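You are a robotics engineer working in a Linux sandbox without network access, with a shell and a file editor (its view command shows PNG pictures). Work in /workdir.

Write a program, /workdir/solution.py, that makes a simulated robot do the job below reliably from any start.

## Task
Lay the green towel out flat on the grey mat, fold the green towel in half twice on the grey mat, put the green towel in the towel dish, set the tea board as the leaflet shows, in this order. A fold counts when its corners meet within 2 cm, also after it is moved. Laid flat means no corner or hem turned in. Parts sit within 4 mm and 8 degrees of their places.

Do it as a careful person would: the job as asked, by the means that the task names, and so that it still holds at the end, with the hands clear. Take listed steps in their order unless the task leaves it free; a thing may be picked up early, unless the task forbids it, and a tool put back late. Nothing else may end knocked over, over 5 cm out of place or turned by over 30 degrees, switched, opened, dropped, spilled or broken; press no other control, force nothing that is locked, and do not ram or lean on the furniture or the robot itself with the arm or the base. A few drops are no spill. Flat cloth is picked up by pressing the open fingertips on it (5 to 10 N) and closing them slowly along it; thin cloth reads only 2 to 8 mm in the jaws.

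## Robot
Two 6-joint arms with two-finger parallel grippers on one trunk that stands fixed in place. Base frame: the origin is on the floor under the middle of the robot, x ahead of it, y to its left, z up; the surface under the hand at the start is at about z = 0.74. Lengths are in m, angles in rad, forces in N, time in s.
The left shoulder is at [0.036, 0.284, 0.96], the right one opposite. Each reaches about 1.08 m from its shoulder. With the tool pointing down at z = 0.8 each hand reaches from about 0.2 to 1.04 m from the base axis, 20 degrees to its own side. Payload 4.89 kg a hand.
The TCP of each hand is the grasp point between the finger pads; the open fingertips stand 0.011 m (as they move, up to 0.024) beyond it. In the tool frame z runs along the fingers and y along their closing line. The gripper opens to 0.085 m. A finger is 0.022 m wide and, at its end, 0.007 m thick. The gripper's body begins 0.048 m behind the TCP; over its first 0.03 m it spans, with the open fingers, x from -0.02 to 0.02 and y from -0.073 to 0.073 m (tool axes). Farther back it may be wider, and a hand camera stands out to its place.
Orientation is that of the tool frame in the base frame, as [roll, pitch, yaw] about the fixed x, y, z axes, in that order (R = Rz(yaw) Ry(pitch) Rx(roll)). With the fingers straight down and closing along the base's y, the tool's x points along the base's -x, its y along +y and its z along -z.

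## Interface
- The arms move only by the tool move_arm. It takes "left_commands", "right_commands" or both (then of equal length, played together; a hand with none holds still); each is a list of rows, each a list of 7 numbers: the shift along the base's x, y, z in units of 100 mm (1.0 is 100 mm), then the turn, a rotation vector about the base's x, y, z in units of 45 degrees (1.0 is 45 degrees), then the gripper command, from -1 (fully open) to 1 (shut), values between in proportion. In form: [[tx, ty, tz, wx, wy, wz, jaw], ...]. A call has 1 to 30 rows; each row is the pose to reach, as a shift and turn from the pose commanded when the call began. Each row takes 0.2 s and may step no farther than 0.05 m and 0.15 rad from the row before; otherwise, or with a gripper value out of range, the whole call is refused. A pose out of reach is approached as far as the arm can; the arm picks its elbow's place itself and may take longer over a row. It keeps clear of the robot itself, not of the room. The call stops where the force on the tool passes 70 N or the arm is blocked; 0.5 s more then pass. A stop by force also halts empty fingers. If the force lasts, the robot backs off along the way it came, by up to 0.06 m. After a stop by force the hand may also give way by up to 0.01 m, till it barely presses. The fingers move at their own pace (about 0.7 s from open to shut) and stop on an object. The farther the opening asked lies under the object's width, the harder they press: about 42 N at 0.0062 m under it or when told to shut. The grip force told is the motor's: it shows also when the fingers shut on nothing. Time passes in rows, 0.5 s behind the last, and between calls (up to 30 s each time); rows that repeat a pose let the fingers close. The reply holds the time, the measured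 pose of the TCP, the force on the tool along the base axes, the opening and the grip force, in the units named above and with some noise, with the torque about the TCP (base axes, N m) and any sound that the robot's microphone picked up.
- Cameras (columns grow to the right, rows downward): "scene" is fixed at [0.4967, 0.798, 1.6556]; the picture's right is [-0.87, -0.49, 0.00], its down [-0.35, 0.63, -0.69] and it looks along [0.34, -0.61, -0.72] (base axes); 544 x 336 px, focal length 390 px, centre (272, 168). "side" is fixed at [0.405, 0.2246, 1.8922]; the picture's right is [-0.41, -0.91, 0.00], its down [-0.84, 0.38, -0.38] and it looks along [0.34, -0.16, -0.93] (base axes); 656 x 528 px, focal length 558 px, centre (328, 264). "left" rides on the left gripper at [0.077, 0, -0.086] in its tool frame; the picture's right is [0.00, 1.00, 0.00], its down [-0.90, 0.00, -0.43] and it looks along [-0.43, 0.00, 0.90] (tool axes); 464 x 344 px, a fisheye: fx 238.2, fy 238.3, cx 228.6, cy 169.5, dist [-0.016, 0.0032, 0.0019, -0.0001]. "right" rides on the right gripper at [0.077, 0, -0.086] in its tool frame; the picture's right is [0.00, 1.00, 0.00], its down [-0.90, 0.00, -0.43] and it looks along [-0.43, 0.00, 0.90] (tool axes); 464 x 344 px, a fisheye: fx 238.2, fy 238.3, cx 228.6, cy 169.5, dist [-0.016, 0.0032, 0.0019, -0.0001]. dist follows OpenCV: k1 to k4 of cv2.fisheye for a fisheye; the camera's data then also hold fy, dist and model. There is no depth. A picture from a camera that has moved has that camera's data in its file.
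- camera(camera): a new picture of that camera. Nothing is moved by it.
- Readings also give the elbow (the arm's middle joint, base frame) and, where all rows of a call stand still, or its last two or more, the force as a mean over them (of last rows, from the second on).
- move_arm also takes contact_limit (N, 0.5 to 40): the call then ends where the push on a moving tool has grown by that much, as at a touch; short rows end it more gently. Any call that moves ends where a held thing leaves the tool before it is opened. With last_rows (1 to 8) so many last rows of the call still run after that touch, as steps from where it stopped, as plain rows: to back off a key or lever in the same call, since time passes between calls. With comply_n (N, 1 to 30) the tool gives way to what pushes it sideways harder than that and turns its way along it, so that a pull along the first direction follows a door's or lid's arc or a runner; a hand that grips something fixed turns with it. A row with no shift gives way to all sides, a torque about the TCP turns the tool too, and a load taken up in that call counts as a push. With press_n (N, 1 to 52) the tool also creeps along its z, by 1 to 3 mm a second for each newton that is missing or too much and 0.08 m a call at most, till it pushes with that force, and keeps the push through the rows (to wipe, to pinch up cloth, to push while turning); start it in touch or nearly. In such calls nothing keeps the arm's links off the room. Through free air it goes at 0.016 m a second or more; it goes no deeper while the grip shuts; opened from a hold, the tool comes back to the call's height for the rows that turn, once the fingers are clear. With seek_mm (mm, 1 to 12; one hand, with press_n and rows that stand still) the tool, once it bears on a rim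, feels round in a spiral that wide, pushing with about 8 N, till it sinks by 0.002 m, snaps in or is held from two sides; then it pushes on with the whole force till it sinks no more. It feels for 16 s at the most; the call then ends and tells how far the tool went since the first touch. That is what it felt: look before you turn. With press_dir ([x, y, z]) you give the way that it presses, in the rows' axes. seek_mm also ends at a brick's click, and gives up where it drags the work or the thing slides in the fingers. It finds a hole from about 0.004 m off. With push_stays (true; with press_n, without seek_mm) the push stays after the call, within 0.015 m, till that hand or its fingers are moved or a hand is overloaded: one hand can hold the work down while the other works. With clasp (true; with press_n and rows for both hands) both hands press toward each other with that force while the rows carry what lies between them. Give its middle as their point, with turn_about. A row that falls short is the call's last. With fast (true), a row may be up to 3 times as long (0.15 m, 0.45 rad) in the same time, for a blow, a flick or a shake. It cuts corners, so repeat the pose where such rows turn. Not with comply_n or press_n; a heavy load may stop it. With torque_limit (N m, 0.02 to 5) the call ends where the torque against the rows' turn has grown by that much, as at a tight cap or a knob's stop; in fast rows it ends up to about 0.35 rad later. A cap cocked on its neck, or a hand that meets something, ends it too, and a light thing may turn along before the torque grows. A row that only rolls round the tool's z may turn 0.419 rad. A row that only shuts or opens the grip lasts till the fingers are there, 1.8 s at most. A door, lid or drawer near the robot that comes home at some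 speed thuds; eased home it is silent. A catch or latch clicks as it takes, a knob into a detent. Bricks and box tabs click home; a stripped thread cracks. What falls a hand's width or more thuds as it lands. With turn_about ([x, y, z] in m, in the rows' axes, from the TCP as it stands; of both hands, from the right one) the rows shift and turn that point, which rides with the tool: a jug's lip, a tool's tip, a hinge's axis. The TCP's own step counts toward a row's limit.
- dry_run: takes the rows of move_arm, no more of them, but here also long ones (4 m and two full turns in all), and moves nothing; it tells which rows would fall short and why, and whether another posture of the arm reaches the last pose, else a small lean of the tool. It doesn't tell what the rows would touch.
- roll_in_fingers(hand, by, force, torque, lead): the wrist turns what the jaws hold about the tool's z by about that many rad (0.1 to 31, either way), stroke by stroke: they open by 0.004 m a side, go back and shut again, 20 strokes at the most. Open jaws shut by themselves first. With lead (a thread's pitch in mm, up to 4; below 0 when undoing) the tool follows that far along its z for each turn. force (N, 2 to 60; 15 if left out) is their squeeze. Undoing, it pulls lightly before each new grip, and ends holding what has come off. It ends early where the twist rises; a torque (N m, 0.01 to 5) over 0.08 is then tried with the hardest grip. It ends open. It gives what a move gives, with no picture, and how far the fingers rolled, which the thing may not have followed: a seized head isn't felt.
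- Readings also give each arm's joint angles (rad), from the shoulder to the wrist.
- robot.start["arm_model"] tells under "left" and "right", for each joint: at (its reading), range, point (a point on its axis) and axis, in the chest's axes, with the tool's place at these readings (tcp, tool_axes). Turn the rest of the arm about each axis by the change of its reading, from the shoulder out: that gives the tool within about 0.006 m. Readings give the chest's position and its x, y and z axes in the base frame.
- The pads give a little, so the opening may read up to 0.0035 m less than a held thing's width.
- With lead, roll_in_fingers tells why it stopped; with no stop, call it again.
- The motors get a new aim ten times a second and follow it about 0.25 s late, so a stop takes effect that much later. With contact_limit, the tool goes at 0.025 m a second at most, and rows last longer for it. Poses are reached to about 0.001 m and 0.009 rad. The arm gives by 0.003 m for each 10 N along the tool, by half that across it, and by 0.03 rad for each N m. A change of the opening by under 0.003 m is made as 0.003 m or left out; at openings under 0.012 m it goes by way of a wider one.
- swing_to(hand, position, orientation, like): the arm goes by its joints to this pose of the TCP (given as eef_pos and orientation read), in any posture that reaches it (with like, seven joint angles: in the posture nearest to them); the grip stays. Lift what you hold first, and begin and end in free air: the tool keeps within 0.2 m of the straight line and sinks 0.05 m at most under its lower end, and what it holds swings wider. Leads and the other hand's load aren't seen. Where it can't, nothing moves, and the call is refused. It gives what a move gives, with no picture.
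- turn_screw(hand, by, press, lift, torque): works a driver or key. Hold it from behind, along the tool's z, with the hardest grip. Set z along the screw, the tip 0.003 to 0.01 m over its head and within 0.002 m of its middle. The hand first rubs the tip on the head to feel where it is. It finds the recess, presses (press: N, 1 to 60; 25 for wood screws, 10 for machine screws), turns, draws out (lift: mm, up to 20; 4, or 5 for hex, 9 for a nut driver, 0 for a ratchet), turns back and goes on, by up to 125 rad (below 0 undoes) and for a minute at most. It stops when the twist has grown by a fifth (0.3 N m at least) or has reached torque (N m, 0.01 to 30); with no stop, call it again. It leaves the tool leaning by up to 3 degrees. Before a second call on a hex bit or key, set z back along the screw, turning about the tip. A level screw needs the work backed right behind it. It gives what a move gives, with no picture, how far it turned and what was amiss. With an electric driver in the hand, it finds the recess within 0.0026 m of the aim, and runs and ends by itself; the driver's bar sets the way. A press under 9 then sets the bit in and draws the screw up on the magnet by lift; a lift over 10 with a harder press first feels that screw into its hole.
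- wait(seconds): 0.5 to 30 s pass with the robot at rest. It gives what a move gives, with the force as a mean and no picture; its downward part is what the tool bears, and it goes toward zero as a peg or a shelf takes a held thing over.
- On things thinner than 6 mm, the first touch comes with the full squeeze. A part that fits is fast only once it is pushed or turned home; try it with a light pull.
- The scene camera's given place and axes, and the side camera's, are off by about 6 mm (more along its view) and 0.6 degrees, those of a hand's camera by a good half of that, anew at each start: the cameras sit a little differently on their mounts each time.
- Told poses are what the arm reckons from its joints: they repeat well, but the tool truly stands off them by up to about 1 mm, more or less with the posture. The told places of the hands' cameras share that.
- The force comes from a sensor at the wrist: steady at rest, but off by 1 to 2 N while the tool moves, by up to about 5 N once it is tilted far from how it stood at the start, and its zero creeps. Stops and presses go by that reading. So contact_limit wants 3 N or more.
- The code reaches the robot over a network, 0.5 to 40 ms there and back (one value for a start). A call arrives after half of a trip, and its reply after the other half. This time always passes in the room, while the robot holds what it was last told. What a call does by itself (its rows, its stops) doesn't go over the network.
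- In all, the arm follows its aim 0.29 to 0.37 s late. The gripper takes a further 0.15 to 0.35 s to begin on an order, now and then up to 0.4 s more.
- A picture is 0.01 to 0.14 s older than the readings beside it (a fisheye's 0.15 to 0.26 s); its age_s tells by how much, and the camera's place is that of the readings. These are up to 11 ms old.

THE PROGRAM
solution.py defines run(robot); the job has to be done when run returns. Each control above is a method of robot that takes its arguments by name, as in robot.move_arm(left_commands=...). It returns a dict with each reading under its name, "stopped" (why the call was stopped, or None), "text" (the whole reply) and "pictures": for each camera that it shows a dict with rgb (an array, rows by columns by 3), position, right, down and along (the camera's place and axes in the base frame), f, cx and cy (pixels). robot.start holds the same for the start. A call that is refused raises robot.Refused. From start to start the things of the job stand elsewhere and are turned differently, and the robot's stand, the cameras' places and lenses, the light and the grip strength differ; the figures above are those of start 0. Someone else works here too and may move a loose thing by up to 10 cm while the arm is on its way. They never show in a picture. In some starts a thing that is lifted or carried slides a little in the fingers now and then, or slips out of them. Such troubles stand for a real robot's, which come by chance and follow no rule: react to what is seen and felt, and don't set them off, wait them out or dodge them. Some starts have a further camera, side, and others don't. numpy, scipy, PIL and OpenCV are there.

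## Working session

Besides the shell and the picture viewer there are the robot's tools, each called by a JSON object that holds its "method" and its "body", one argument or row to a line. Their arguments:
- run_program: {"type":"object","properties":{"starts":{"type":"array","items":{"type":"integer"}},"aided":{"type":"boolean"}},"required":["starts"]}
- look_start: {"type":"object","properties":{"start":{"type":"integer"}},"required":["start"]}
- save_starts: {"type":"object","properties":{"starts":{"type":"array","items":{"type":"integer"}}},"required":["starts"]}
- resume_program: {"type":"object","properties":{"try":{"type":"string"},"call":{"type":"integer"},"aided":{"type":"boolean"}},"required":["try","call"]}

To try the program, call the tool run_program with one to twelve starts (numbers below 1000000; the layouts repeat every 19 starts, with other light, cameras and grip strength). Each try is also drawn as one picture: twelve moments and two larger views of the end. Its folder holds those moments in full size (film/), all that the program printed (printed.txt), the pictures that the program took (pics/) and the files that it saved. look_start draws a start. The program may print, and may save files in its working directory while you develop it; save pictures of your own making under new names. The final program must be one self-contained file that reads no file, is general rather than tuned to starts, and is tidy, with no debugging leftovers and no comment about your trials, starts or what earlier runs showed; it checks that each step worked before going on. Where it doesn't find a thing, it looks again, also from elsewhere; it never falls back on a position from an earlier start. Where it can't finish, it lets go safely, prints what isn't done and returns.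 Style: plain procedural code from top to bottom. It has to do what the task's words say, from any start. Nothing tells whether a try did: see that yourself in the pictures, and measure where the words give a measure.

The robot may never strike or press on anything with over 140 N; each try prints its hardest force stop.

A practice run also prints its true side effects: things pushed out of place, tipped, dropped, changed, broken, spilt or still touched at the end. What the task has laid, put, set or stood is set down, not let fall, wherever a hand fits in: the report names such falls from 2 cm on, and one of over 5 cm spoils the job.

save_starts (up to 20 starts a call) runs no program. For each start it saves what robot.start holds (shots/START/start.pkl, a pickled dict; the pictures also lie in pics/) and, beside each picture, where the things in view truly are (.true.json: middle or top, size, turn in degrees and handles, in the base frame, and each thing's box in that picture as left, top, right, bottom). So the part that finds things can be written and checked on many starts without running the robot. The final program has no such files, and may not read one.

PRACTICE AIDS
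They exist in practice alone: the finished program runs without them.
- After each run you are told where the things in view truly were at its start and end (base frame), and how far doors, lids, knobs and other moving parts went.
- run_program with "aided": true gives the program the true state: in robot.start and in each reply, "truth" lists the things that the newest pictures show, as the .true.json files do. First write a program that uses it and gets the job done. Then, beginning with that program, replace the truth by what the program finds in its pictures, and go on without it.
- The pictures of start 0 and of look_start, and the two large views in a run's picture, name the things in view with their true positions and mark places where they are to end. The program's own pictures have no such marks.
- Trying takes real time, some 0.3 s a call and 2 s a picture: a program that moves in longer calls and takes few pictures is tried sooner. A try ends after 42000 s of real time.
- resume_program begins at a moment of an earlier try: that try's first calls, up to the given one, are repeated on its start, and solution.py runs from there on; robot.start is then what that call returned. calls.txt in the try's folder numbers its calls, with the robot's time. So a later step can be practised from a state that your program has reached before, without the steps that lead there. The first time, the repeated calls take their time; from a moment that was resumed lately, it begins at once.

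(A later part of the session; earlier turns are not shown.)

```bash
cd /workdir && cat dev/fl.py
```

```text
def on_mat(x, y, z=0.0):
    """A place given from the mat's middle, with its height over the mat."""
    return S["mat"] + [x, y, TOP + z]


def survey(name=""):
    """The towel's outline as the left hand sees it from over the mat."""
    for y in (0, -0.05):
        go("left", above("left", 0.86), (on_mat(-0.11, y, 0.35), point(0, 0.1), 0.085), hold=2)
        rim = outline(shot("left", name), S["mat"])
        if rim is not None:
            return rim
    raise Trouble("the green towel does not lie on the mat")


def parking(h):
    """The waypoints that take a hand out of the other one's way."""
    return [above(h, 0.86), (on_mat(-0.3, 0.15, 0.38), point(-0.1, 0.5)) if h == "left" else (on_mat(-0.27, -0.42, 0.22), point(0.7, 0.3))]


def locate_mat():
    """Finds the mat, and learns from its edges how both hand cameras sit on their mounts."""
    S["fix"] = {h: np.zeros(6) for h in HANDS}
    move(left=above("left", 1.09), right=above("right", 1.12))
    for y in (0.35, 0.1, 0.6):
        go("left", (V(0.72, y, 1.09), point(0, 0.12), 0.085), hold=2)
        pics = [shot("left", "cal")]
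        found = find_mat(pics[0], V(0.8, y))
        if found:
            break
    else:
        raise Trouble("the grey mat was not found")
    S["mat"] = found[0]
    for x, y, spin in ((-0.04, 0.05, -1.5), (-0.12, 0.1, 0.0), (-0.12, -0.1, 0.0), (-0.04, -0.05, 1.5)):
        go("left", (on_mat(x, y, 0.22), tool(spin)), hold=3)
        pics.append(shot("left", "cal"))
    S["fix"]["left"], S["mat"], yaw = calibrate(pics, *found, 0.05)
    go("left", *parking("left"))
    pics = []
    for x, y, z, spin in ((-0.17, -0.16, 0.33, 0.7), (-0.14, -0.15, 0.2, 2.2), (-0.1, -0.2, 0.2, -0.8)):
        go("right", tips("right", on_mat(x, y, z), spin, 0.085, level=0), hold=2)
        pics.append(shot("right", "cal"))
    S["fix"]["right"] = calibrate(pics, S["mat"], yaw, 0.002)[0]
    board = find_board(pics[-1], on_mat(-0.1, -0.3))
    S["edge"] = S["mat"][1] - MAT / 2 + 0.015
    if board:
        S["edge"] = max(S["edge"], board[0][1] + abs(V(np.sin(board[1]), np.cos(board[1]))) @ BOARD / 2 + 0.03)
    S["front"], S["side"] = S["mat"][0] - 0.243, S["mat"][1] - 0.68
    S["lane"] = max(min(S["mat"][1] - 0.03, 0.4), S["edge"] - 0.008 + TOWEL / 2)


def pressing(force):
    return dict(press_n=force, press_dir=[0, 0, -1])


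def stand(jobs, opening, force=7, height=0.08):
    """The open fingertips are set down and levelled till both press. A job is their middle, closing direction and the tool's axes."""
    rise = dict.fromkeys(jobs, 0.0)

    def aim(h, height=0.0):
        middle, out, R = jobs[h]
        R = turn(np.cross(UP, out), rise[h] / (opening + 0.007)) @ R
        behind = lifted(R[:, 2]) * max(0, height - 0.01) / R[2, 2]
        return over(lifted(middle, TOP + height) + behind, R, opening), R, opening

    move(**{h: [aim(h, height), aim(h, 0.025)] for h in jobs}, hold=3)
    free = {h: wrench(h) for h in jobs}
    move(**{h: [aim(h, 0.01), aim(h, 0.003)] for h in jobs}, contact_limit=6)
    for _ in range(6):
        move(**{h: (None, aim(h)[1]) for h in jobs}, hold=3, **pressing(force))
        push = {h: (wrench(h)[0] - free[h][0])[2] for h in jobs}
        share = {h: (free[h][1] - wrench(h)[1]) @ np.cross(UP, jobs[h][1]) / max(2, push[h]) / (opening / 2 + 0.0035) for h in jobs}
        log("   share", *["%s %.2f F%.1f rise%.1f z%.4f lean%.2f" % (h[0], share[h], push[h], rise[h] * 1000, fingertips(h)[2], np.arccos(-pose(h)[1][2, 2])) for h in jobs])
        if all(push[h] > 0.65 * force and abs(share[h]) < 0.55 for h in jobs):
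            break
        for h in jobs:
            rise[h] -= 0.0006 * np.clip(share[h], -1, 1) * (push[h] > 0.5 * force)


def gather(hands, opening, force=7, lift=0.03, advance=None):
    """The fingertips close slowly while they press, at first advancing, and lift the ridge of cloth that rises between them."""
    move(**{h: [(pose(h)[0] + (advance[h] * min(1, (opening - w) / 0.02) if advance else 0), None, w)
                for w in np.linspace(opening, 0, int(opening / 0.004) + 1)[1:]] for h in hands}, hold=2, **pressing(force))
    move(**{h: above(h, pose(h)[0][2] + lift) for h in hands})
    log("RESULT", {h[0]: width(h) for h in hands})


def pinch(jobs, opening, force=7, lift=0.03):
    stand(jobs, opening, force)
    gather(list(jobs), opening, force, lift)


def grip(h, middle, out, yaw, least=0.0, spare=0.02):
    """A job for pinch, with the fingers as upright as the reach allows; at its limit they are turned a little, to stay level."""
    toward = np.sign(np.sin(2 * (heading(h, middle) - yaw)))
    for skew in np.arange(0, 0.55, 0.05):
        R = upright(h, lifted(middle, TOP), yaw + toward * skew, spare=spare, least=least)
        if abs(R[2, 1]) < 1e-6:
            break
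    return middle, turn(UP, toward * skew) @ out, R


def holds(h):
    return S["jaw"][h] == 0 and width(h) > 0.0005


def over_heap(h, place):
    """The tool's axes for a pinch at that place. The right hand leans so that its forearm stays over this table."""
    if h == "left":
        return upright(h, place, heading(h, place), spare=0.03, least=0.1)
    lean = 0.15
    while lean < 0.5 and links(h, place, point(-1.1, lean))["end"][1] < S["side"] + 0.02:
        lean += 0.03
    R = point(-1.1, lean)
    while lean < 0.7 and not feasible(h, over(place, R, 0.04), R, 0.03):
        lean += 0.03
        R = point(-0.6, lean)
    return R


def lift_heap(h):
    """The hand pinches the towel well inside its rim, if it lies on that hand's part of the table."""
    place, half = (on_mat(0, -0.08), 0.33) if h == "left" else (on_mat(0.1, -0.55), 0.25)
    go(h, above(h, 1.1), (lifted(place, 1.1) + [-0.1, 0.06, 0], tool(0, 0.25), 0.085), hold=2)
    for attempt in range(9):
        mask = towel_mask(shot(h, "heap"), place, half, TOP + 0.01)
        depth = ndimage.distance_transform_edt(mask) if mask is not None else np.zeros((1, 1))
        inner = np.argwhere(depth > min(30 + 3 * attempt, max(20, depth.max() - 3)))[:, ::-1] * 0.001 + place[:2] - half
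        inner = inner[inner[:, 0] > S["front"] + 0.02]
        if not len(inner):
            break
        found = lifted(inner[np.argmin(np.linalg.norm(inner - S["mat"][:2], axis=1) if h == "left" else inner @ flat(-0.45)[:2])], TOP)
        moved, place, R = np.linalg.norm(found - place), found, over_heap(h, found)
        log("heap", h, found, moved)
        if moved < 0.03 and pose(h)[0][2] < 1.0:
            pinch({h: (place, R[:, 1], R)}, 0.04, lift=0.1)
            if width(h) > 0.0019 - 0.0001 * attempt:
                return True
            go(h, at_height(h, TOP + 0.04), (None, None, 0.04), hold=3)
        go(h, (place - 0.2 * R[:, 2] + [0, 0.01, 0], R, 0.085), hold=2)
    go(h, above(h, 1.1), *parking(h)[1:])
    return False


def pick_up():
    """The hands look for the towel in turn, the left one first once it has been handled. It ends up hanging from the right one."""
    h = next((h for h in (HANDS if S["handled"] else HANDS[::-1]) if lift_heap(h)), None)
    if h is None:
        raise Trouble("the green towel was not found or could not be picked up")
    S["handled"] = True
    if h == "right":
        go("right", above("right", 1.03), (on_mat(-0.01, -0.45, 0.48), point(0.3, 0.9)),
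           (on_mat(-0.07, -0.22, 0.62), point(heading("right", on_mat(-0.07, -0.22)), 1.35)))
    else:
        go("left", above("left", 1.15))
        hang_from_left()
        catch_lowest("right", 0.55, 1.7)
        pass_over("right")


def withdraw(hands=HANDS):
    """The open fingers rise slowly off the towel, and the right hand makes way."""
    move(**{h: above(h, min(pose(h)[0][2], 0.83) + 0.03) for h in hands}, step=0.01)
    move(**{h: above(h, 0.86) for h in hands})
    if "right" in hands:
        go("right", *parking("right"))


def put_down():
    """The hands draw apart and back, and whatever one still holds of the towel is lowered onto the mat.

    If the towel was lost in the air, both grippers first shut to feel whether it has caught on a finger.
    """
    shut = [h for h in HANDS if S["jaw"][h] == 0]
    if shut and not any(map(holds, HANDS)) and all(pose(h)[0][2] > 1.0 for h in HANDS):
        move(**{h: (None, None, 0.0) for h in HANDS}, hold=2)
    keeper = next((h for h in [*filter(holds, HANDS), *shut] if pose(h)[0][2] > 0.8 or pose(h)[0][0] < S["front"] + 0.03), None)
    free = [h for h in HANDS if h != keeper]
    move(**{h: (None, None, max(0.05, S["jaw"][h])) for h in free}, hold=3)
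    move(**{h: above(h, 0.8) for h in HANDS}, step=0.01)
    if np.linalg.norm((pose("left")[0] - pose("right")[0])[:2]) < 0.35:
        move(**{h: aside(h) for h in HANDS}, step=0.025)
    for h in free:
        go(h, *parking(h))
    if keeper:
        go(keeper, at_height(keeper, max(1.25, pose(keeper)[0][2]), 0.03), *[tips(keeper, on_mat(-0.08, -0.1, z), heading(keeper, S["mat"]), least=0.2) for z in (0.5, 0.03)])
        go(keeper, (None, None, 0.085), hold=3)
        withdraw([keeper])
        go(keeper, *parking(keeper))


def catch_lowest(h, head, lean):
    """The hand takes the lowest tip of the towel that hangs from the other. Gives the length that hung."""
    other, deeper = HANDS[h == "left"], 0.0
    for _ in range(5):
        top, pics = fingertips(other), []
        for swing in (-0.5, 0.0, 0.5):
            go(h, (lifted(top, 1.14) - 0.16 * flat(head + swing), point(head + swing, 1.2), 0.07), hold=2 + 12 * (not pics))
            pics.append(shot(h, "hang"))
        tip = hanging_tip(pics, top)
        if not holds(other) or tip is None and top[2] < 1.37:
            raise Trouble("the towel fell")
        if tip is None:
            go(other, at_height(other, pose(other)[0][2] + 1.35 - top[2]), step=0.03)
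            continue
        log("TIP", h[0], tip.round(3), "len %.3f" % (top[2] - tip[2]), *([(tip - S["own"][np.argmin(np.linalg.norm(S["own"] - tip, axis=1))]).round(3), "lowest", S["own"][:, 2].min()] if "own" in S else []))
        change = np.clip(top[2] + 1.11 - tip[2], 1.34, 1.55) - top[2]
        if abs(change) > 0.015:
            go(other, at_height(other, pose(other)[0][2] + change), step=0.03)
            if abs(change) > 0.09:
                continue
            tip = tip + fingertips(other) - top
        aim, slope = tip + (0.008 + deeper) * UP + 0.5 * deeper * flat(head), lean
        while slope > 1.4 and not feasible(h, aim - 0.1 * unit(point(head, slope)[:, 2] + flat(head)), point(head, slope)):
            slope -= 0.05
        R = point(head, slope)
        go(h, (aim - 0.1 * unit(R[:, 2] + flat(head)), R), (aim - 0.05 * R[:, 2],), (aim - 0.004 * R[:, 2],))
        go(h, (None, None, 0.0)); say("corner")
        if holds(h):
            return fingertips(other)[2] - tip[2]
        snap(h, "missed")
        deeper += 0.012
        go(h, (None, None, 0.07), (aim - 0.13 * flat(head),), hold=2)
    raise Trouble("no corner of the hanging towel could be caught")


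def hang_from_left():
    p, R = pose("right")
    high = V(S["mat"][0] - 0.13, 0.6 * S["mat"][1] + 0.01, 1.5)
    move(left=[(lifted(high, 1.3) + [0, 0.04, 0], point(0.0, 1.2, 2.5)), (high, point(0.25, 1.14, 2.85))],
         right=[(p - 0.1 * R[:, 2] - [0, 0.03, 0],), (lifted(high, 1.14) - 0.18 * flat(0.1), point(0.1, 1.2), 0.07)])


def pass_over(keeper):
    """Both hands come level with the towel slack between them, and the other one lets go."""
    apart = max(0.17, 0.8 * np.linalg.norm(pose("left")[0] - pose("right")[0])) * V(0.15, -0.99, 0)
    if keeper == "left":
        p = on_mat(-0.07, -0.06, 0.5)
        move(left=(p, point(-0.3, 1.5, 1.4)), right=(p + apart, point(0.5, 1.2)))
    else:
        p = on_mat(-0.07, -0.24, 0.58)
        move(left=(p - apart, point(0.0, 1.2, 2.0)), right=(p, point(heading("right", p), 1.35)))
    if not holds(keeper):
        raise Trouble("the towel slipped out of the fingers")
    go(HANDS[keeper == "left"], (None, None, 0.07))
    if keeper == "right":
        p, R = pose("left")
        go("left", (p - 0.1 * R[:, 2],), (on_mat(-0.26, -0.05, 0.4), point(-0.3, 1.2)))


def take_diagonal():
    """Starting from the right hand's hold, the hands take the lowest tip in turn until they hold opposite corners."""
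    for _ in range(4):
        catch_lowest("left", -0.3, 2.0)
        pass_over("left")
        hang_from_left()
        if catch_lowest("right", 0.55, 1.7) > 1.17 * TOWEL:
            return
        pass_over("right")
    raise Trouble("the towel did not hang out by a corner")


def cloth_frame(along, normal, bend):
    """The tool's axes when the cloth leaves the jaws along that line, bent by that much from the fingers."""
    t = V(-np.sin(bend), 0, -np.cos(bend))
    return np.c_[along, normal, np.cross(along, normal)] @ np.c_[t, [0, 1, 0], np.cross(t, [0, 1, 0])].T


def lay_triangle():
    """The towel is laid doubled along its diagonal, its free corners away from the robot; the right hand keeps its corner."""
    (pl, Rl), (pr, Rr) = pose("left"), pose("right")
    span = np.linalg.norm(pl - pr) - 0.01
    along, ahead = flat(1.36), flat(1.36 - np.pi / 2)

    def both(forward, height, pitch, span, rise=0.0):
        p = on_mat(-0.2, -0.22, 0.06 + height) + ahead * forward
        normal = -UP * np.cos(pitch) - ahead * np.sin(pitch)
        return (p + along * span + rise * UP, cloth_frame(-along, -normal, 1.75)), (p, cloth_frame(along, normal, 1.7))

    left, right = both(0.24, 0.26, 0.15, span)
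    ways = dict(left=[], right=[])
    for t in (0.25, 0.5, 0.75, 1.0):
        middle = (pl + pr) / 2 * (1 - t) + (left[0] + right[0]) / 2 * t
        half = unit(unit(pl - pr) * (1 - t) + along * t) * span / 2
        ways["left"].append((middle + half, between("left", (pl, Rl, 0), (*left, 0), t)[1]))
        ways["right"].append((middle - half, between("right", (pr, Rr, 0), (*right, 0), t)[1]))
    move(**ways)
    way = [both(*w, span + 0.02, rise) for *w, rise in
           ((0.24, 0.19, 0.35, 0), (0.17, 0.13, 0.55, 0), (0.02, 0.01, 0.85, 0.03), (0, 0, 0.85, 0.04))]
    move(left=[w[0] for w in way], right=[w[1] for w in way], step=0.03); say("triangle")
    p, R = pose("left")
    go("left", (p - 0.03 * along,), (None, None, 0.05), (None,), (None,), (p - 0.05 * R[:, 2] + 0.06 * UP,))


def take_apex():
    """The left hand pinches the upper one of the triangle's two free corners."""
    for attempt in range(3):
        apex = max(vertices(survey("triangle")), key=lambda v: v["p"] @ flat(1.36 - np.pi / 2), default=None)
        if apex is None or not holds("right"):
            break
        hem = -apex["before"]
        inward = np.cross(UP, hem)
        middle = apex["p"] - hem * (0.018 + 0.008 * attempt) + inward * (0.031 + 0.004 * attempt)
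        yaw = angle(hem) if hem[1] > -0.3 else angle(-hem)
        pinch({"left": grip("left", middle, inward, yaw)}, 0.04)
        if width("left") > 0.0034:
            raise Trouble("both free corners were pinched at once")
        if holds("left"):
            return
    raise Trouble("the towel's free corner could not be pinched")


def lay_sheet():
    """The towel, held by two neighbouring corners, is set down at its far hem and laid toward the robot.

    The held hem is let go beyond the table's edge, where it hangs out straight; the right hand waits till enough is seen to lie on the mat.
    """
    far = V(S["front"] + TOWEL - 0.04, S["lane"] - TOWEL / 2 + 0.03, TOP)

    def both(back, height, span):
        t = np.clip((0.3 - height) / 0.28, 0, 1)
        p = far + [-back, 0, height]
        return {"left": (p + [0, span, 0.004 * t], tool(np.pi / 2, 0.35 + 0.3 * t)),
                "right": (p + [0.01 * t, 0, 0], point(0.68, 1.3 - 0.6 * min(1, 1.3 * t), -2.05 + 0.45 * t))}

    def apart():
        return np.linalg.norm((pose("left")[0] - pose("right")[0])[:2])

    move(**{h: [above(h, 1.0), w] for h, w in both(0.05, 0.35, min(TOWEL - 0.06, apart())).items()})
    go("left", (pose("left")[0] + [0, 0.06, 0],), contact_limit=3.5, step=0.02); say("stretched")
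    span = apart() - 0.006
    log("span", span, far)
    move(**both(0, 0.325, span), step=0.02, hold=7)
    snap("left", "sheet")
    way = [both(back, height, span) for back, height in ((0.005, 0.295), (0.11, 0.19), (0.21, 0.09), (0.275, 0.04), (0.318, 0.005))]
    move(**{h: [w[h] for w in way] for h in HANDS}, step=0.025); say("laid")
    snap("left", "laid")
    for h in HANDS:
        if h == "right":
            far_corners(survey("spread"))
        go(h, (None, None, 0.04), hold=4)
        go(h, (pose(h)[0] - 0.05 * pose(h)[1][:, 2],), step=0.015)
    go("right", (lifted(pose("right")[0], 0.84) - [0, 0.08, 0],), parking("right")[1])


def far_corners(rim):
    """The right and the left far corner of the towel, which has to lie spread out."""
    tops = extremes(rim)[1:3]
    if np.linalg.norm(tops[0] - tops[1]) < 0.8 * TOWEL or tops[:, 0].min() < S["front"] + 0.13:
        raise Trouble("the towel did not come down spread out")
    return tops


def walk_on():
    """Tugs at the two far corners in turn draw the towel onto the mat."""
    goals = np.array([V(S["mat"][0] + 0.12, S["lane"] + side * TOWEL / 2, 0) for side in (-1, 1)])
    for _ in range(14):
        tops = far_corners(survey("walk"))
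        lag, drift = (goals - tops)[:, 0], (goals - tops)[:, 1].mean()
        k = lag.argmax()
        if lag[k] < 0.009:
            break
        stroke, side = min(lag[k] + 0.004, np.ptp(lag) + 0.032, 0.065), 2 * k - 1
        way = V(stroke, side * 0.25 * stroke + np.clip(drift, -0.25 * stroke, 0.25 * stroke), 0)
        log("   walk", k, "lag %.3f %.3f" % tuple(lag), "hem %.3f" % np.linalg.norm(tops[0] - tops[1]), way.round(3))
        tug(tops[k] - [0.03, side * 0.043, 0], way, 11, 0.04)


def smooth():
    """Strokes of the fingertips unroll tips that are turned in and draw out what falls short of a square. Gives the towel's corners."""
    strokes = np.zeros(16, int)
    for attempt in range(12):
        rim = survey("smooth")
        corners, ends, places = box(rim), lost_tips(rim), shortfalls(rim)
        lost, short = V(*[gap for _, gap in ends]), V(*[np.linalg.norm(way) for _, way in places])
        log("   smooth lost", (lost * 1000).round(), "short", (short * 1000).round().astype(int))
        if short.max() > 0.045 or abs(corners - S["mat"]).max() > MAT / 2 + 0.01:
            break
        if lost.max() > 0.007 + 0.0002 * attempt:
            k = 4 * lost.argmax()
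            out = unit(corners[k // 4] - corners.mean(0))
            tip, gap = ends[k // 4]
            edge = lifted(rim[np.argmin(3 * abs((rim - tip[:2]) @ np.cross(UP, out)[:2]) - rim @ out[:2])])
            way, under = gap * out, (strokes[k] + (k in (4, 8))) % 2
        elif short.max() > 0.009 + 0.0006 * attempt:
            k = short.argmax()
            (edge, way), under = places[k], strokes[k] % 3 == 2
            out = unit(way) if k % 4 else unit(edge - corners.mean(0))
        else:
            log("FLAT", measure(rim)[1].round(3), "blunt %.3f" % measure(rim)[2], "strokes", attempt)
            return corners
        roll = under * np.clip(1.8 * np.linalg.norm(way), 0.025, 0.045)
        log("   stroke", k, under, (way * 1000).round())
        if under:
            tug(edge - 0.008 * out, -roll * out)
        tug(edge - (0.012 + 0.5 * roll) * out, roll * out if under else way + 0.003 * unit(way))
        strokes[k] += 1
    raise Trouble("the towel does not lie flat on the mat")


def tug(start, way, force=4, opening=0.0, z=TOP):
    """The left hand's fingertips press on the cloth, which lies on the height z, and slide it along."""
    R = upright("left", lifted(start + way * (way[0] > 0), z), 0.0, spare=0.02)
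    go("left", above("left", z + 0.05), *[resting(lifted(start, z + height), R, opening) for height in (0.07, 0.015)], hold=1)
    go("left", resting(lifted(start, z + 0.003), R, opening), step=0.008)
    go("left", (None,), hold=2, **pressing(force))
    go("left", (pose("left")[0] + way,), step=min(0.01, np.linalg.norm(way) / 2.9), hold=1, **pressing(force))


def measure(rim):
    """The corners of an outline's rectangle, its two sides, and how far the outline keeps from the worst corner."""
    corners = box(rim)
    return corners, np.linalg.norm(corners[[1, 3]] - corners[0], axis=1), max(np.linalg.norm(rim - c[:2], axis=1).min() for c in corners)
```

```bash
cd /workdir && cat dev/see.py
```

```text
def plan_view(pic, centre, half, z, res=0.001):
    """The picture laid onto the plane z: columns run along x and rows along y, from centre - half."""
    ticks = np.arange(-half, half, res)
    X, Y = np.meshgrid(centre[0] + ticks, centre[1] + ticks)
    uv = project(pic, np.stack([X, Y, np.full_like(X, z)], -1)).astype(np.float32)
    return cv2.remap(pic["rgb"].astype(np.float32), uv[..., 0], uv[..., 1], cv2.INTER_LINEAR)


def sample(image, uv):
    """The image's values at these pixel places; zero outside it."""
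    at = [uv[..., 1], uv[..., 0]]
    if image.ndim == 2:
        return ndimage.map_coordinates(image.astype(np.float32), at, order=1)
    return np.stack([sample(image[..., k], uv) for k in range(3)], -1)


def balanced(view):
    """Colours relative to the pale table top, which makes up the brightest part of a plan view. Burnt-out colours are filled up."""
    light, burnt = view.sum(-1), view > 247

    def brightest(where):
        low, high = np.percentile(light[where], [85, 97])
        return np.median(view[where & (light >= low) & (light <= high)], 0)

    tint = brightest((light > 30) & ~burnt.any(-1))
    view = view / (tint * (brightest(light > 30) / tint).max())
    return np.where(burnt, view.max(-1, keepdims=True), view)


def find_rectangle(mask, centre, half, res, size, yaws):
    """Middle, yaw and fit (up to 1) of the rectangle of that size that the mask fills best while it leaves its rim free."""
    reach = int((np.hypot(*size) / 2 + 0.02) / res)
    X, Y = np.meshgrid(*[np.arange(-reach, reach + 1) * res] * 2)
    best = (None, 0.0, -1.0)
    for yaw in yaws:
        out = np.maximum(abs(X * np.cos(yaw) + Y * np.sin(yaw)) - size[0] / 2, abs(Y * np.cos(yaw) - X * np.sin(yaw)) - size[1] / 2)
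        parts = ((out < 0, 0.5), ((out < 0) & (out > -0.014), 0.5), ((out >= 0) & (out < 0.014), -0.7))
        kernel = sum(part * weight / part.sum() for part, weight in parts)
        _, fit, _, at = cv2.minMaxLoc(cv2.filter2D(mask.astype(np.float32), -1, kernel, borderType=cv2.BORDER_CONSTANT))
        if fit > best[2]:
            best = (V(*(np.array(at) * res + centre[:2] - half), 0), yaw, fit)
    return best


def find_mat(pic, centre):
    r, g, b = np.moveaxis(balanced(plan_view(pic, centre, 0.55, TOP, 0.004)), -1, 0)
    greys = [(g > 0.3) & (g < 0.88) & (b > cool * r) & (b < 1.4 * r) & (abs(g - r) < 0.12 * g) for cool in (0.95, 1.0, 1.04, 1.08)]
    middle, yaw, fit = max((find_rectangle(grey, centre, 0.55, 0.004, (MAT, MAT), np.arange(-0.2, 0.21, 0.04)) for grey in greys), key=lambda found: found[2])
    log("mat", middle, yaw, fit)
    return (middle, yaw) if fit > 0.6 else None


def find_dish(pic, centre):
    r, g, b = np.moveaxis(balanced(plan_view(pic, centre, 0.3, TOP + 0.017, 0.002)), -1, 0)
    wood = (r > 1.1 * g) & ((g < 0.35) | (r * b > 1.05 * g * g))
    middle, yaw, fit = find_rectangle(wood, centre, 0.3, 0.002, (DISH, DISH), np.arange(-0.78, 0.78, 0.03))
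    log("dish", middle, yaw, fit)
    return (middle, yaw) if fit > 0.45 else None


def find_board(pic, centre):
    r, g, b = np.moveaxis(balanced(plan_view(pic, centre, 0.3, TOP + 0.017, 0.002)), -1, 0)
    wood = (r > 1.1 * g) & (b < 0.78 * g) & (g > 0.35)
    middle, yaw, fit = find_rectangle(wood, centre, 0.3, 0.002, BOARD, np.arange(0, np.pi, 0.04))
    log("board", middle, yaw, fit)
    return (middle, yaw) if fit > 0.4 else None


def mat_edges(pic, middle, yaw, search):
    """Pixels on the mat's four edges, with the number of the edge that each lies on."""
    found = []
    across = np.arange(-search, search, 0.0005)
    for k in range(4):
        out = flat(yaw + k * np.pi / 2)
        points = (lifted(middle, TOP) + np.linspace(-0.19, 0.19, 40)[:, None, None] * np.cross(UP, out)
                  + (MAT / 2 + across)[:, None] * out)
        pixels = project(pic, points)
        for uv, rgb in zip(pixels, sample(pic["rgb"], pixels)):
            light = rgb.mean(1)
            dark, pale = rgb[:8].mean(0) + 1, rgb[-8:].mean(0) + 1
            ratio = dark / pale
            if 0.45 < ratio.mean() < 0.8 and np.ptp(ratio) < 0.12 and light.min() > 0.85 * dark.mean() > 30:
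                i = np.argmax(ndimage.gaussian_filter1d(light, 3, order=1))
                if 8 < i < len(across) - 9:
                    found.append((*uv[i], k))
    return np.array(found).reshape(-1, 3)


def corrected(pic, fix):
    """The picture with its camera shifted and turned on its mount."""
    right, down, along = Rot.from_rotvec(fix[3:6]).as_matrix() @ axes(pic)
    return dict(pic, position=pic["position"] + fix[:3] @ axes(pic), right=right, down=down, along=along)


def calibrate(pics, middle, yaw, doubt):
    """How a hand's camera sits on its mount and where the mat lies, from views of the mat's edges and a guess with that doubt."""
    x = guess = np.r_[np.zeros(6), middle[:2], yaw, MAT / 2]
    leeway = np.r_[[0.003] * 3, [0.006] * 3, doubt, doubt, 2 * doubt, 0.001]
    for search in (0.022, 0.012):
        edges = [mat_edges(corrected(pic, x), x[6:8], x[8], search) for pic in pics]
        if sum(map(len, edges)) < 100:
            raise Trouble("too little of the mat's edge was seen")

        def errors(x):
            out = [(x - guess) / leeway]
            for pic, e in zip(pics, edges):
                points = on_plane(corrected(pic, x), e[:, :2], TOP)
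                normal = np.stack([np.cos(x[8] + e[:, 2] * np.pi / 2), np.sin(x[8] + e[:, 2] * np.pi / 2)], 1)
                far = np.linalg.norm(points - pic["position"], axis=1)
                out.append(np.arcsinh((((points[:, :2] - x[6:8]) * normal).sum(1) - x[9]) / (0.001 * far)) / 6)
            return np.concatenate(out)

        x = optimize.least_squares(errors, x, x_scale=0.003).x
    log("calibrated", (x[:6] * 1000).round(1), x[6:].round(4), [len(e) for e in edges], np.median(abs(errors(x))).round(2))
    return x[:6], V(x[6], x[7], 0), x[8]


def greenness(rgb):
    r, g, b = np.moveaxis(np.asarray(rgb, np.float32), -1, 0)
    return np.minimum(g - r, g - b) / (g + r + 8)


def towel_mask(pic, centre, half, z):
    """The largest green patch of a plan view."""
    mask = greenness(cv2.GaussianBlur(plan_view(pic, centre, half, z), (0, 0), 1.2)) > 0.015
    labels, count = ndimage.label(ndimage.binary_opening(mask, np.ones((3, 3))))
    sizes = np.bincount(labels.ravel())[1:]
    return ndimage.binary_fill_holes(labels == 1 + np.argmax(sizes)) if count and sizes.max() > 4000 else None


def outline(pic, centre, z=TOP + 0.002, half=0.36):
    """The towel's outline on the table as points 1 mm apart, anticlockwise."""
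    mask = towel_mask(pic, centre, half, z)
    if mask is None:
        return None
    c = cv2.findContours(mask.astype(np.uint8), cv2.RETR_EXTERNAL, cv2.CHAIN_APPROX_NONE)[0][0][:, 0].astype(float)
    if cv2.contourArea(c.astype(np.float32), True) < 0:
        c = c[::-1]
    c = np.mean([np.roll(c, k, 0) for k in range(-2, 3)], 0)
    s = np.r_[0, np.cumsum(np.linalg.norm(np.roll(c, -1, 0) - c, axis=1))]
    c = np.stack([np.interp(np.arange(0, s[-1]), s[:-1], c[:, k], period=s[-1]) for k in (0, 1)], 1)
    return c * 0.001 + np.asarray(centre)[:2] - half


def line(points):
    """Middle and direction (from the first to the last point) of a straight line through the points."""
    m = points.mean(0)
    d = np.linalg.svd(points - m, full_matrices=False)[2][0]
    return m, d * np.sign(d @ (points[-1] - points[0]))


def meet(a, b):
    t = np.linalg.solve(np.c_[a[1], -b[1]], b[0] - a[0])
    return a[0] + a[1] * t[0]


def vertices(rim, arm=45):
    """Outward corners of an outline: place, the directions of both sides away from it, and their angle."""
    a, b = rim - np.roll(rim, 14, 0), np.roll(rim, -14, 0) - rim
    bend = np.arctan2(a[:, 0] * b[:, 1] - a[:, 1] * b[:, 0], (a * b).sum(1))
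    peak = np.max([np.roll(bend, k) for k in range(-14, 15)], 0)
    out = []
    for i in np.flatnonzero((bend == peak) & (bend > 0.5)):
        before, after = (line(rim[(i + k * np.arange(8, arm)) % len(rim)]) for k in (-1, 1))
        opening = np.arccos(np.clip(before[1] @ after[1], -1, 1))
        p = meet(before, after) if 0.3 < opening < 2.6 else rim[i]
        out.append(dict(p=lifted(p), before=lifted(before[1]), after=lifted(after[1]), angle=opening))
    return out


def box(rim):
    """Corners of the rectangle that fits an outline: near right, far right, far left, near left."""
    yaw = np.radians((cv2.minAreaRect((rim * 1000).astype(np.float32))[2] + 45) % 90 - 45)
    sides = []
    for k in range(4):
        out = flat(yaw + (k - 1) * np.pi / 2)[:2]
        depth, along = rim @ out, rim @ [-out[1], out[0]]
        near = (depth > depth.max() - 0.03) & (along > along.min() + 0.025) & (along < along.max() - 0.025)
        sides.append((out * (np.median(depth[near]) if near.any() else depth.max()), V(-out[1], out[0])))
    return np.array([lifted(meet(sides[k - 1], sides[k])) for k in range(4)])


def extremes(rim):
    """The outline's own four corners, in the order of box."""
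    corners = box(rim)
    ahead = angle(corners[1] - corners[0])
    return np.array([lifted(rim[np.argmax(rim @ flat(ahead + (k - 1.5) * np.pi / 2)[:2])]) for k in range(4)])


def lost_tips(rim):
    """For each corner, the place where the lines of its two hems meet, and how far the outline keeps from it."""
    found = []
    for corner in box(rim):
        at = np.linalg.norm(rim - corner[:2], axis=1).argmin()
        tip = meet(*[line(rim[(at + k * np.arange(22, 60)) % len(rim)]) for k in (-1, 1)])
        tip = tip if np.linalg.norm(tip - corner[:2]) < 0.03 else corner[:2]
        found.append((lifted(tip), np.linalg.norm(rim - tip, axis=1).min()))
    return found


def shortfalls(rim):
    """Places round an outline, every fourth a corner, each with the way from it to the rim of the square that a flat towel would fill."""
    corners = box(rim)
    yaw = angle(corners[1] - corners[0])

    def beyond(x):
        out = abs((rim - x[:2]) @ turn(UP, x[2])[:2, :2]).max(1) - TOWEL / 2 + 0.002
        return np.where(out > 0, 3 * out, out)

    x = optimize.least_squares(beyond, [*corners.mean(0)[:2], yaw], loss="soft_l1", f_scale=0.003, x_scale=[1, 1, 5]).x
    found = []
    for k in range(16):
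        out = flat(x[2] + (k // 4 - 1) * np.pi / 2)[:2]
        along = V(-out[1], out[0])
        goal = x[:2] + (TOWEL / 2 - 0.002) * (out + (k % 4 / 2 - 1) * along)
        place = rim[np.linalg.norm(rim - goal, axis=1).argmin()]
        found.append((lifted(place), lifted(goal - place) * ((goal - place) @ (out - along * (k % 4 == 0)) > 0)))
    return found


def hanging_tip(pics, top):
    """The lowest tip of the towel that hangs from top: the lowest part of the space that is green in all views."""
    ticks = np.arange(-0.15, 0.15, 0.004)
    grid = top + np.stack(np.meshgrid(ticks, ticks, -np.arange(0.04, 0.5, 0.004), indexing="ij"), -1)
    solid = np.ones(grid.shape[:3], bool)
    core = solid.copy()
    for pic in pics:
        rgb = cv2.GaussianBlur(pic["rgb"].astype(np.float32), (0, 0), 0.8)
        r, g, b = np.moveaxis(rgb / np.median((rgb + 1) / (rgb[..., 1:2] + 1), (0, 1)), -1, 0)
        faint = np.minimum(2 * g - r - b, 2 * np.minimum(g - r, g - b) + 0.05 * g) > 0.05 * g + 0.25
        sure = ndimage.binary_opening(faint & (2 * g - r - b > 0.25 * g + 1), np.ones((3, 3)))
        faint = ndimage.binary_dilation(ndimage.binary_closing(faint, np.ones((5, 5))), iterations=2)
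        core[core] = sample(sure, project(pic, grid[core])) > 0.5
        solid[solid] = sample(faint, project(pic, grid[solid])) > 0.4
    labels, count = ndimage.label(core, np.ones((3, 3, 3)))
    sizes = np.bincount(labels.ravel())[1:]
    if not count or sizes.max() < 100:
        return None
    core = np.isin(labels, 1 + np.flatnonzero(sizes > 0.1 * sizes.max()))
    points = grid[ndimage.binary_dilation(core, np.ones((3, 3, 3)), 12, solid)]
    low = points[np.argsort(points[:, 2])[:3]].mean(0)
    return lifted(points[(points[:, 2] < low[2] + 0.011) & (np.linalg.norm(points - low, axis=1) < 0.03)].mean(0), low[2])


def trace(strength):
    """The smooth path through an image, one column to each row, that gathers the most strength, and its mean strength."""
    bend = 0.6 * np.subtract.outer(*[np.arange(strength.shape[1])] * 2) ** 2
    total, back = strength[0], []
    for row in strength[1:]:
        back.append((total - bend).argmax(1))
        total = row + (total - bend).max(1)
    path = [total.argmax()]
    for came in back[::-1]:
        path.append(came[path[-1]])
    return path[::-1], total.max() / len(strength)


def hem_lines(pic, place, ahead):
    """How far ahead of that place the towel ends, and how far within that the hem of its upper layer runs."""
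    along, steps = np.linspace(-0.04, 0.04, 81), np.arange(-0.03, 0.012, 0.0003)

    def strip(offset, slope):
        points = lifted(place, TOP + 0.001) + along[:, None, None] * np.cross(UP, ahead) + (offset + steps + slope * along[:, None])[..., None] * ahead
        return sample(pic["rgb"], project(pic, points)) + 1

    end = 0.006
    for _ in range(2):
        drops = {slope: -ndimage.gaussian_filter1d(greenness(strip(end, slope)).mean(0), 3, order=1) for slope in np.arange(-0.12, 0.125, 0.01)}
        slope = max(drops, key=lambda slope: drops[slope].max())
        end += steps[drops[slope].argmax()]
    light, inner = ndimage.gaussian_filter(np.log(strip(end, slope).sum(-1)), (1.5, 2.2)), abs(steps + 0.015) < 0.011
    rise = np.roll(light, 5, 1) - light
    rise = (rise - ndimage.median_filter(rise, (1, 21)))[:, inner]
    path, contrast = trace(np.minimum(rise / (np.median(abs(rise)) + 0.001), 8))
    bare = np.percentile(-steps[inner][path], 40) - 0.0008
    log("   hem end %.4f slope %.2f bare %.4f contrast %.1f" % (end, slope, bare, contrast))
    return end, bare * (contrast > 3.5)


def layer_edges(pic, tip, side, inward):
    """How far inward of the towel's tip its outline runs along that side, and how far the hem of its top layer."""
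    steps = np.arange(-0.022, 0.04, 0.0003)
    rgb = sample(pic["rgb"], project(pic, tip + np.arange(0.007, 0.075, 0.001)[:, None, None] * side + steps[:, None] * inward)) + 1
    green = ndimage.binary_opening(greenness(ndimage.gaussian_filter(rgb, (1.5, 2.2, 0))) > 0.015, np.ones((1, 7)))
    edge = hem = ndimage.median_filter((green | (steps > 0.03)).argmax(1), 5)
    strength = np.clip(hem_strength(rgb), -2, 6) * (steps < 0.035)
    while True:
        path, contrast = trace(strength * (np.arange(len(steps)) > hem[:, None] + 7))
        if contrast < 4.1:
            return steps[edge[:16].min()], steps[hem[:6].max()]
        hem = np.array(path)


def hem_strength(rgb):
    """How clearly a strip of cloth grows lighter from column to column, as it does at the hem of a higher layer."""
    light = ndimage.gaussian_filter(np.log(rgb.sum(-1)), (1.5, 2.1))
    rise = np.roll(light, -5, 1) - light
    rise = rise - ndimage.median_filter(rise, (1, 21))
    return rise / (np.median(abs(rise[:, rise.shape[1] // 2:])) + 0.001)


def splay(pic, corners, z):
    """The top layer's loose corner, the way from it to that of the outline, and how far apart the loose corners seem.

    A lower layer that sticks out counts twice, as it hides as much.
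    """
    rim = outline(pic, corners[3], z, 0.12)
    a, b = unit(corners[2] - corners[3]), unit(corners[0] - corners[3])
    tip = None if rim is None else lifted(rim[np.argmin(rim @ (a + b)[:2])], z)
    if tip is None or np.linalg.norm((tip - corners[3])[:2]) > 0.025:
        return None
    (left, left_hem), (near, near_hem) = layer_edges(pic, tip, a, b), layer_edges(pic, tip, b, a)
    log("   splay left %.1f %.1f near %.1f %.1f" % tuple(1000 * V(left, left_hem, near, near_hem)))
    way = (left - left_hem) * b + (near - near_hem) * a
    return tip + left_hem * b + near_hem * a, way, np.linalg.norm(way + min(0, left + 0.003) * b)
```

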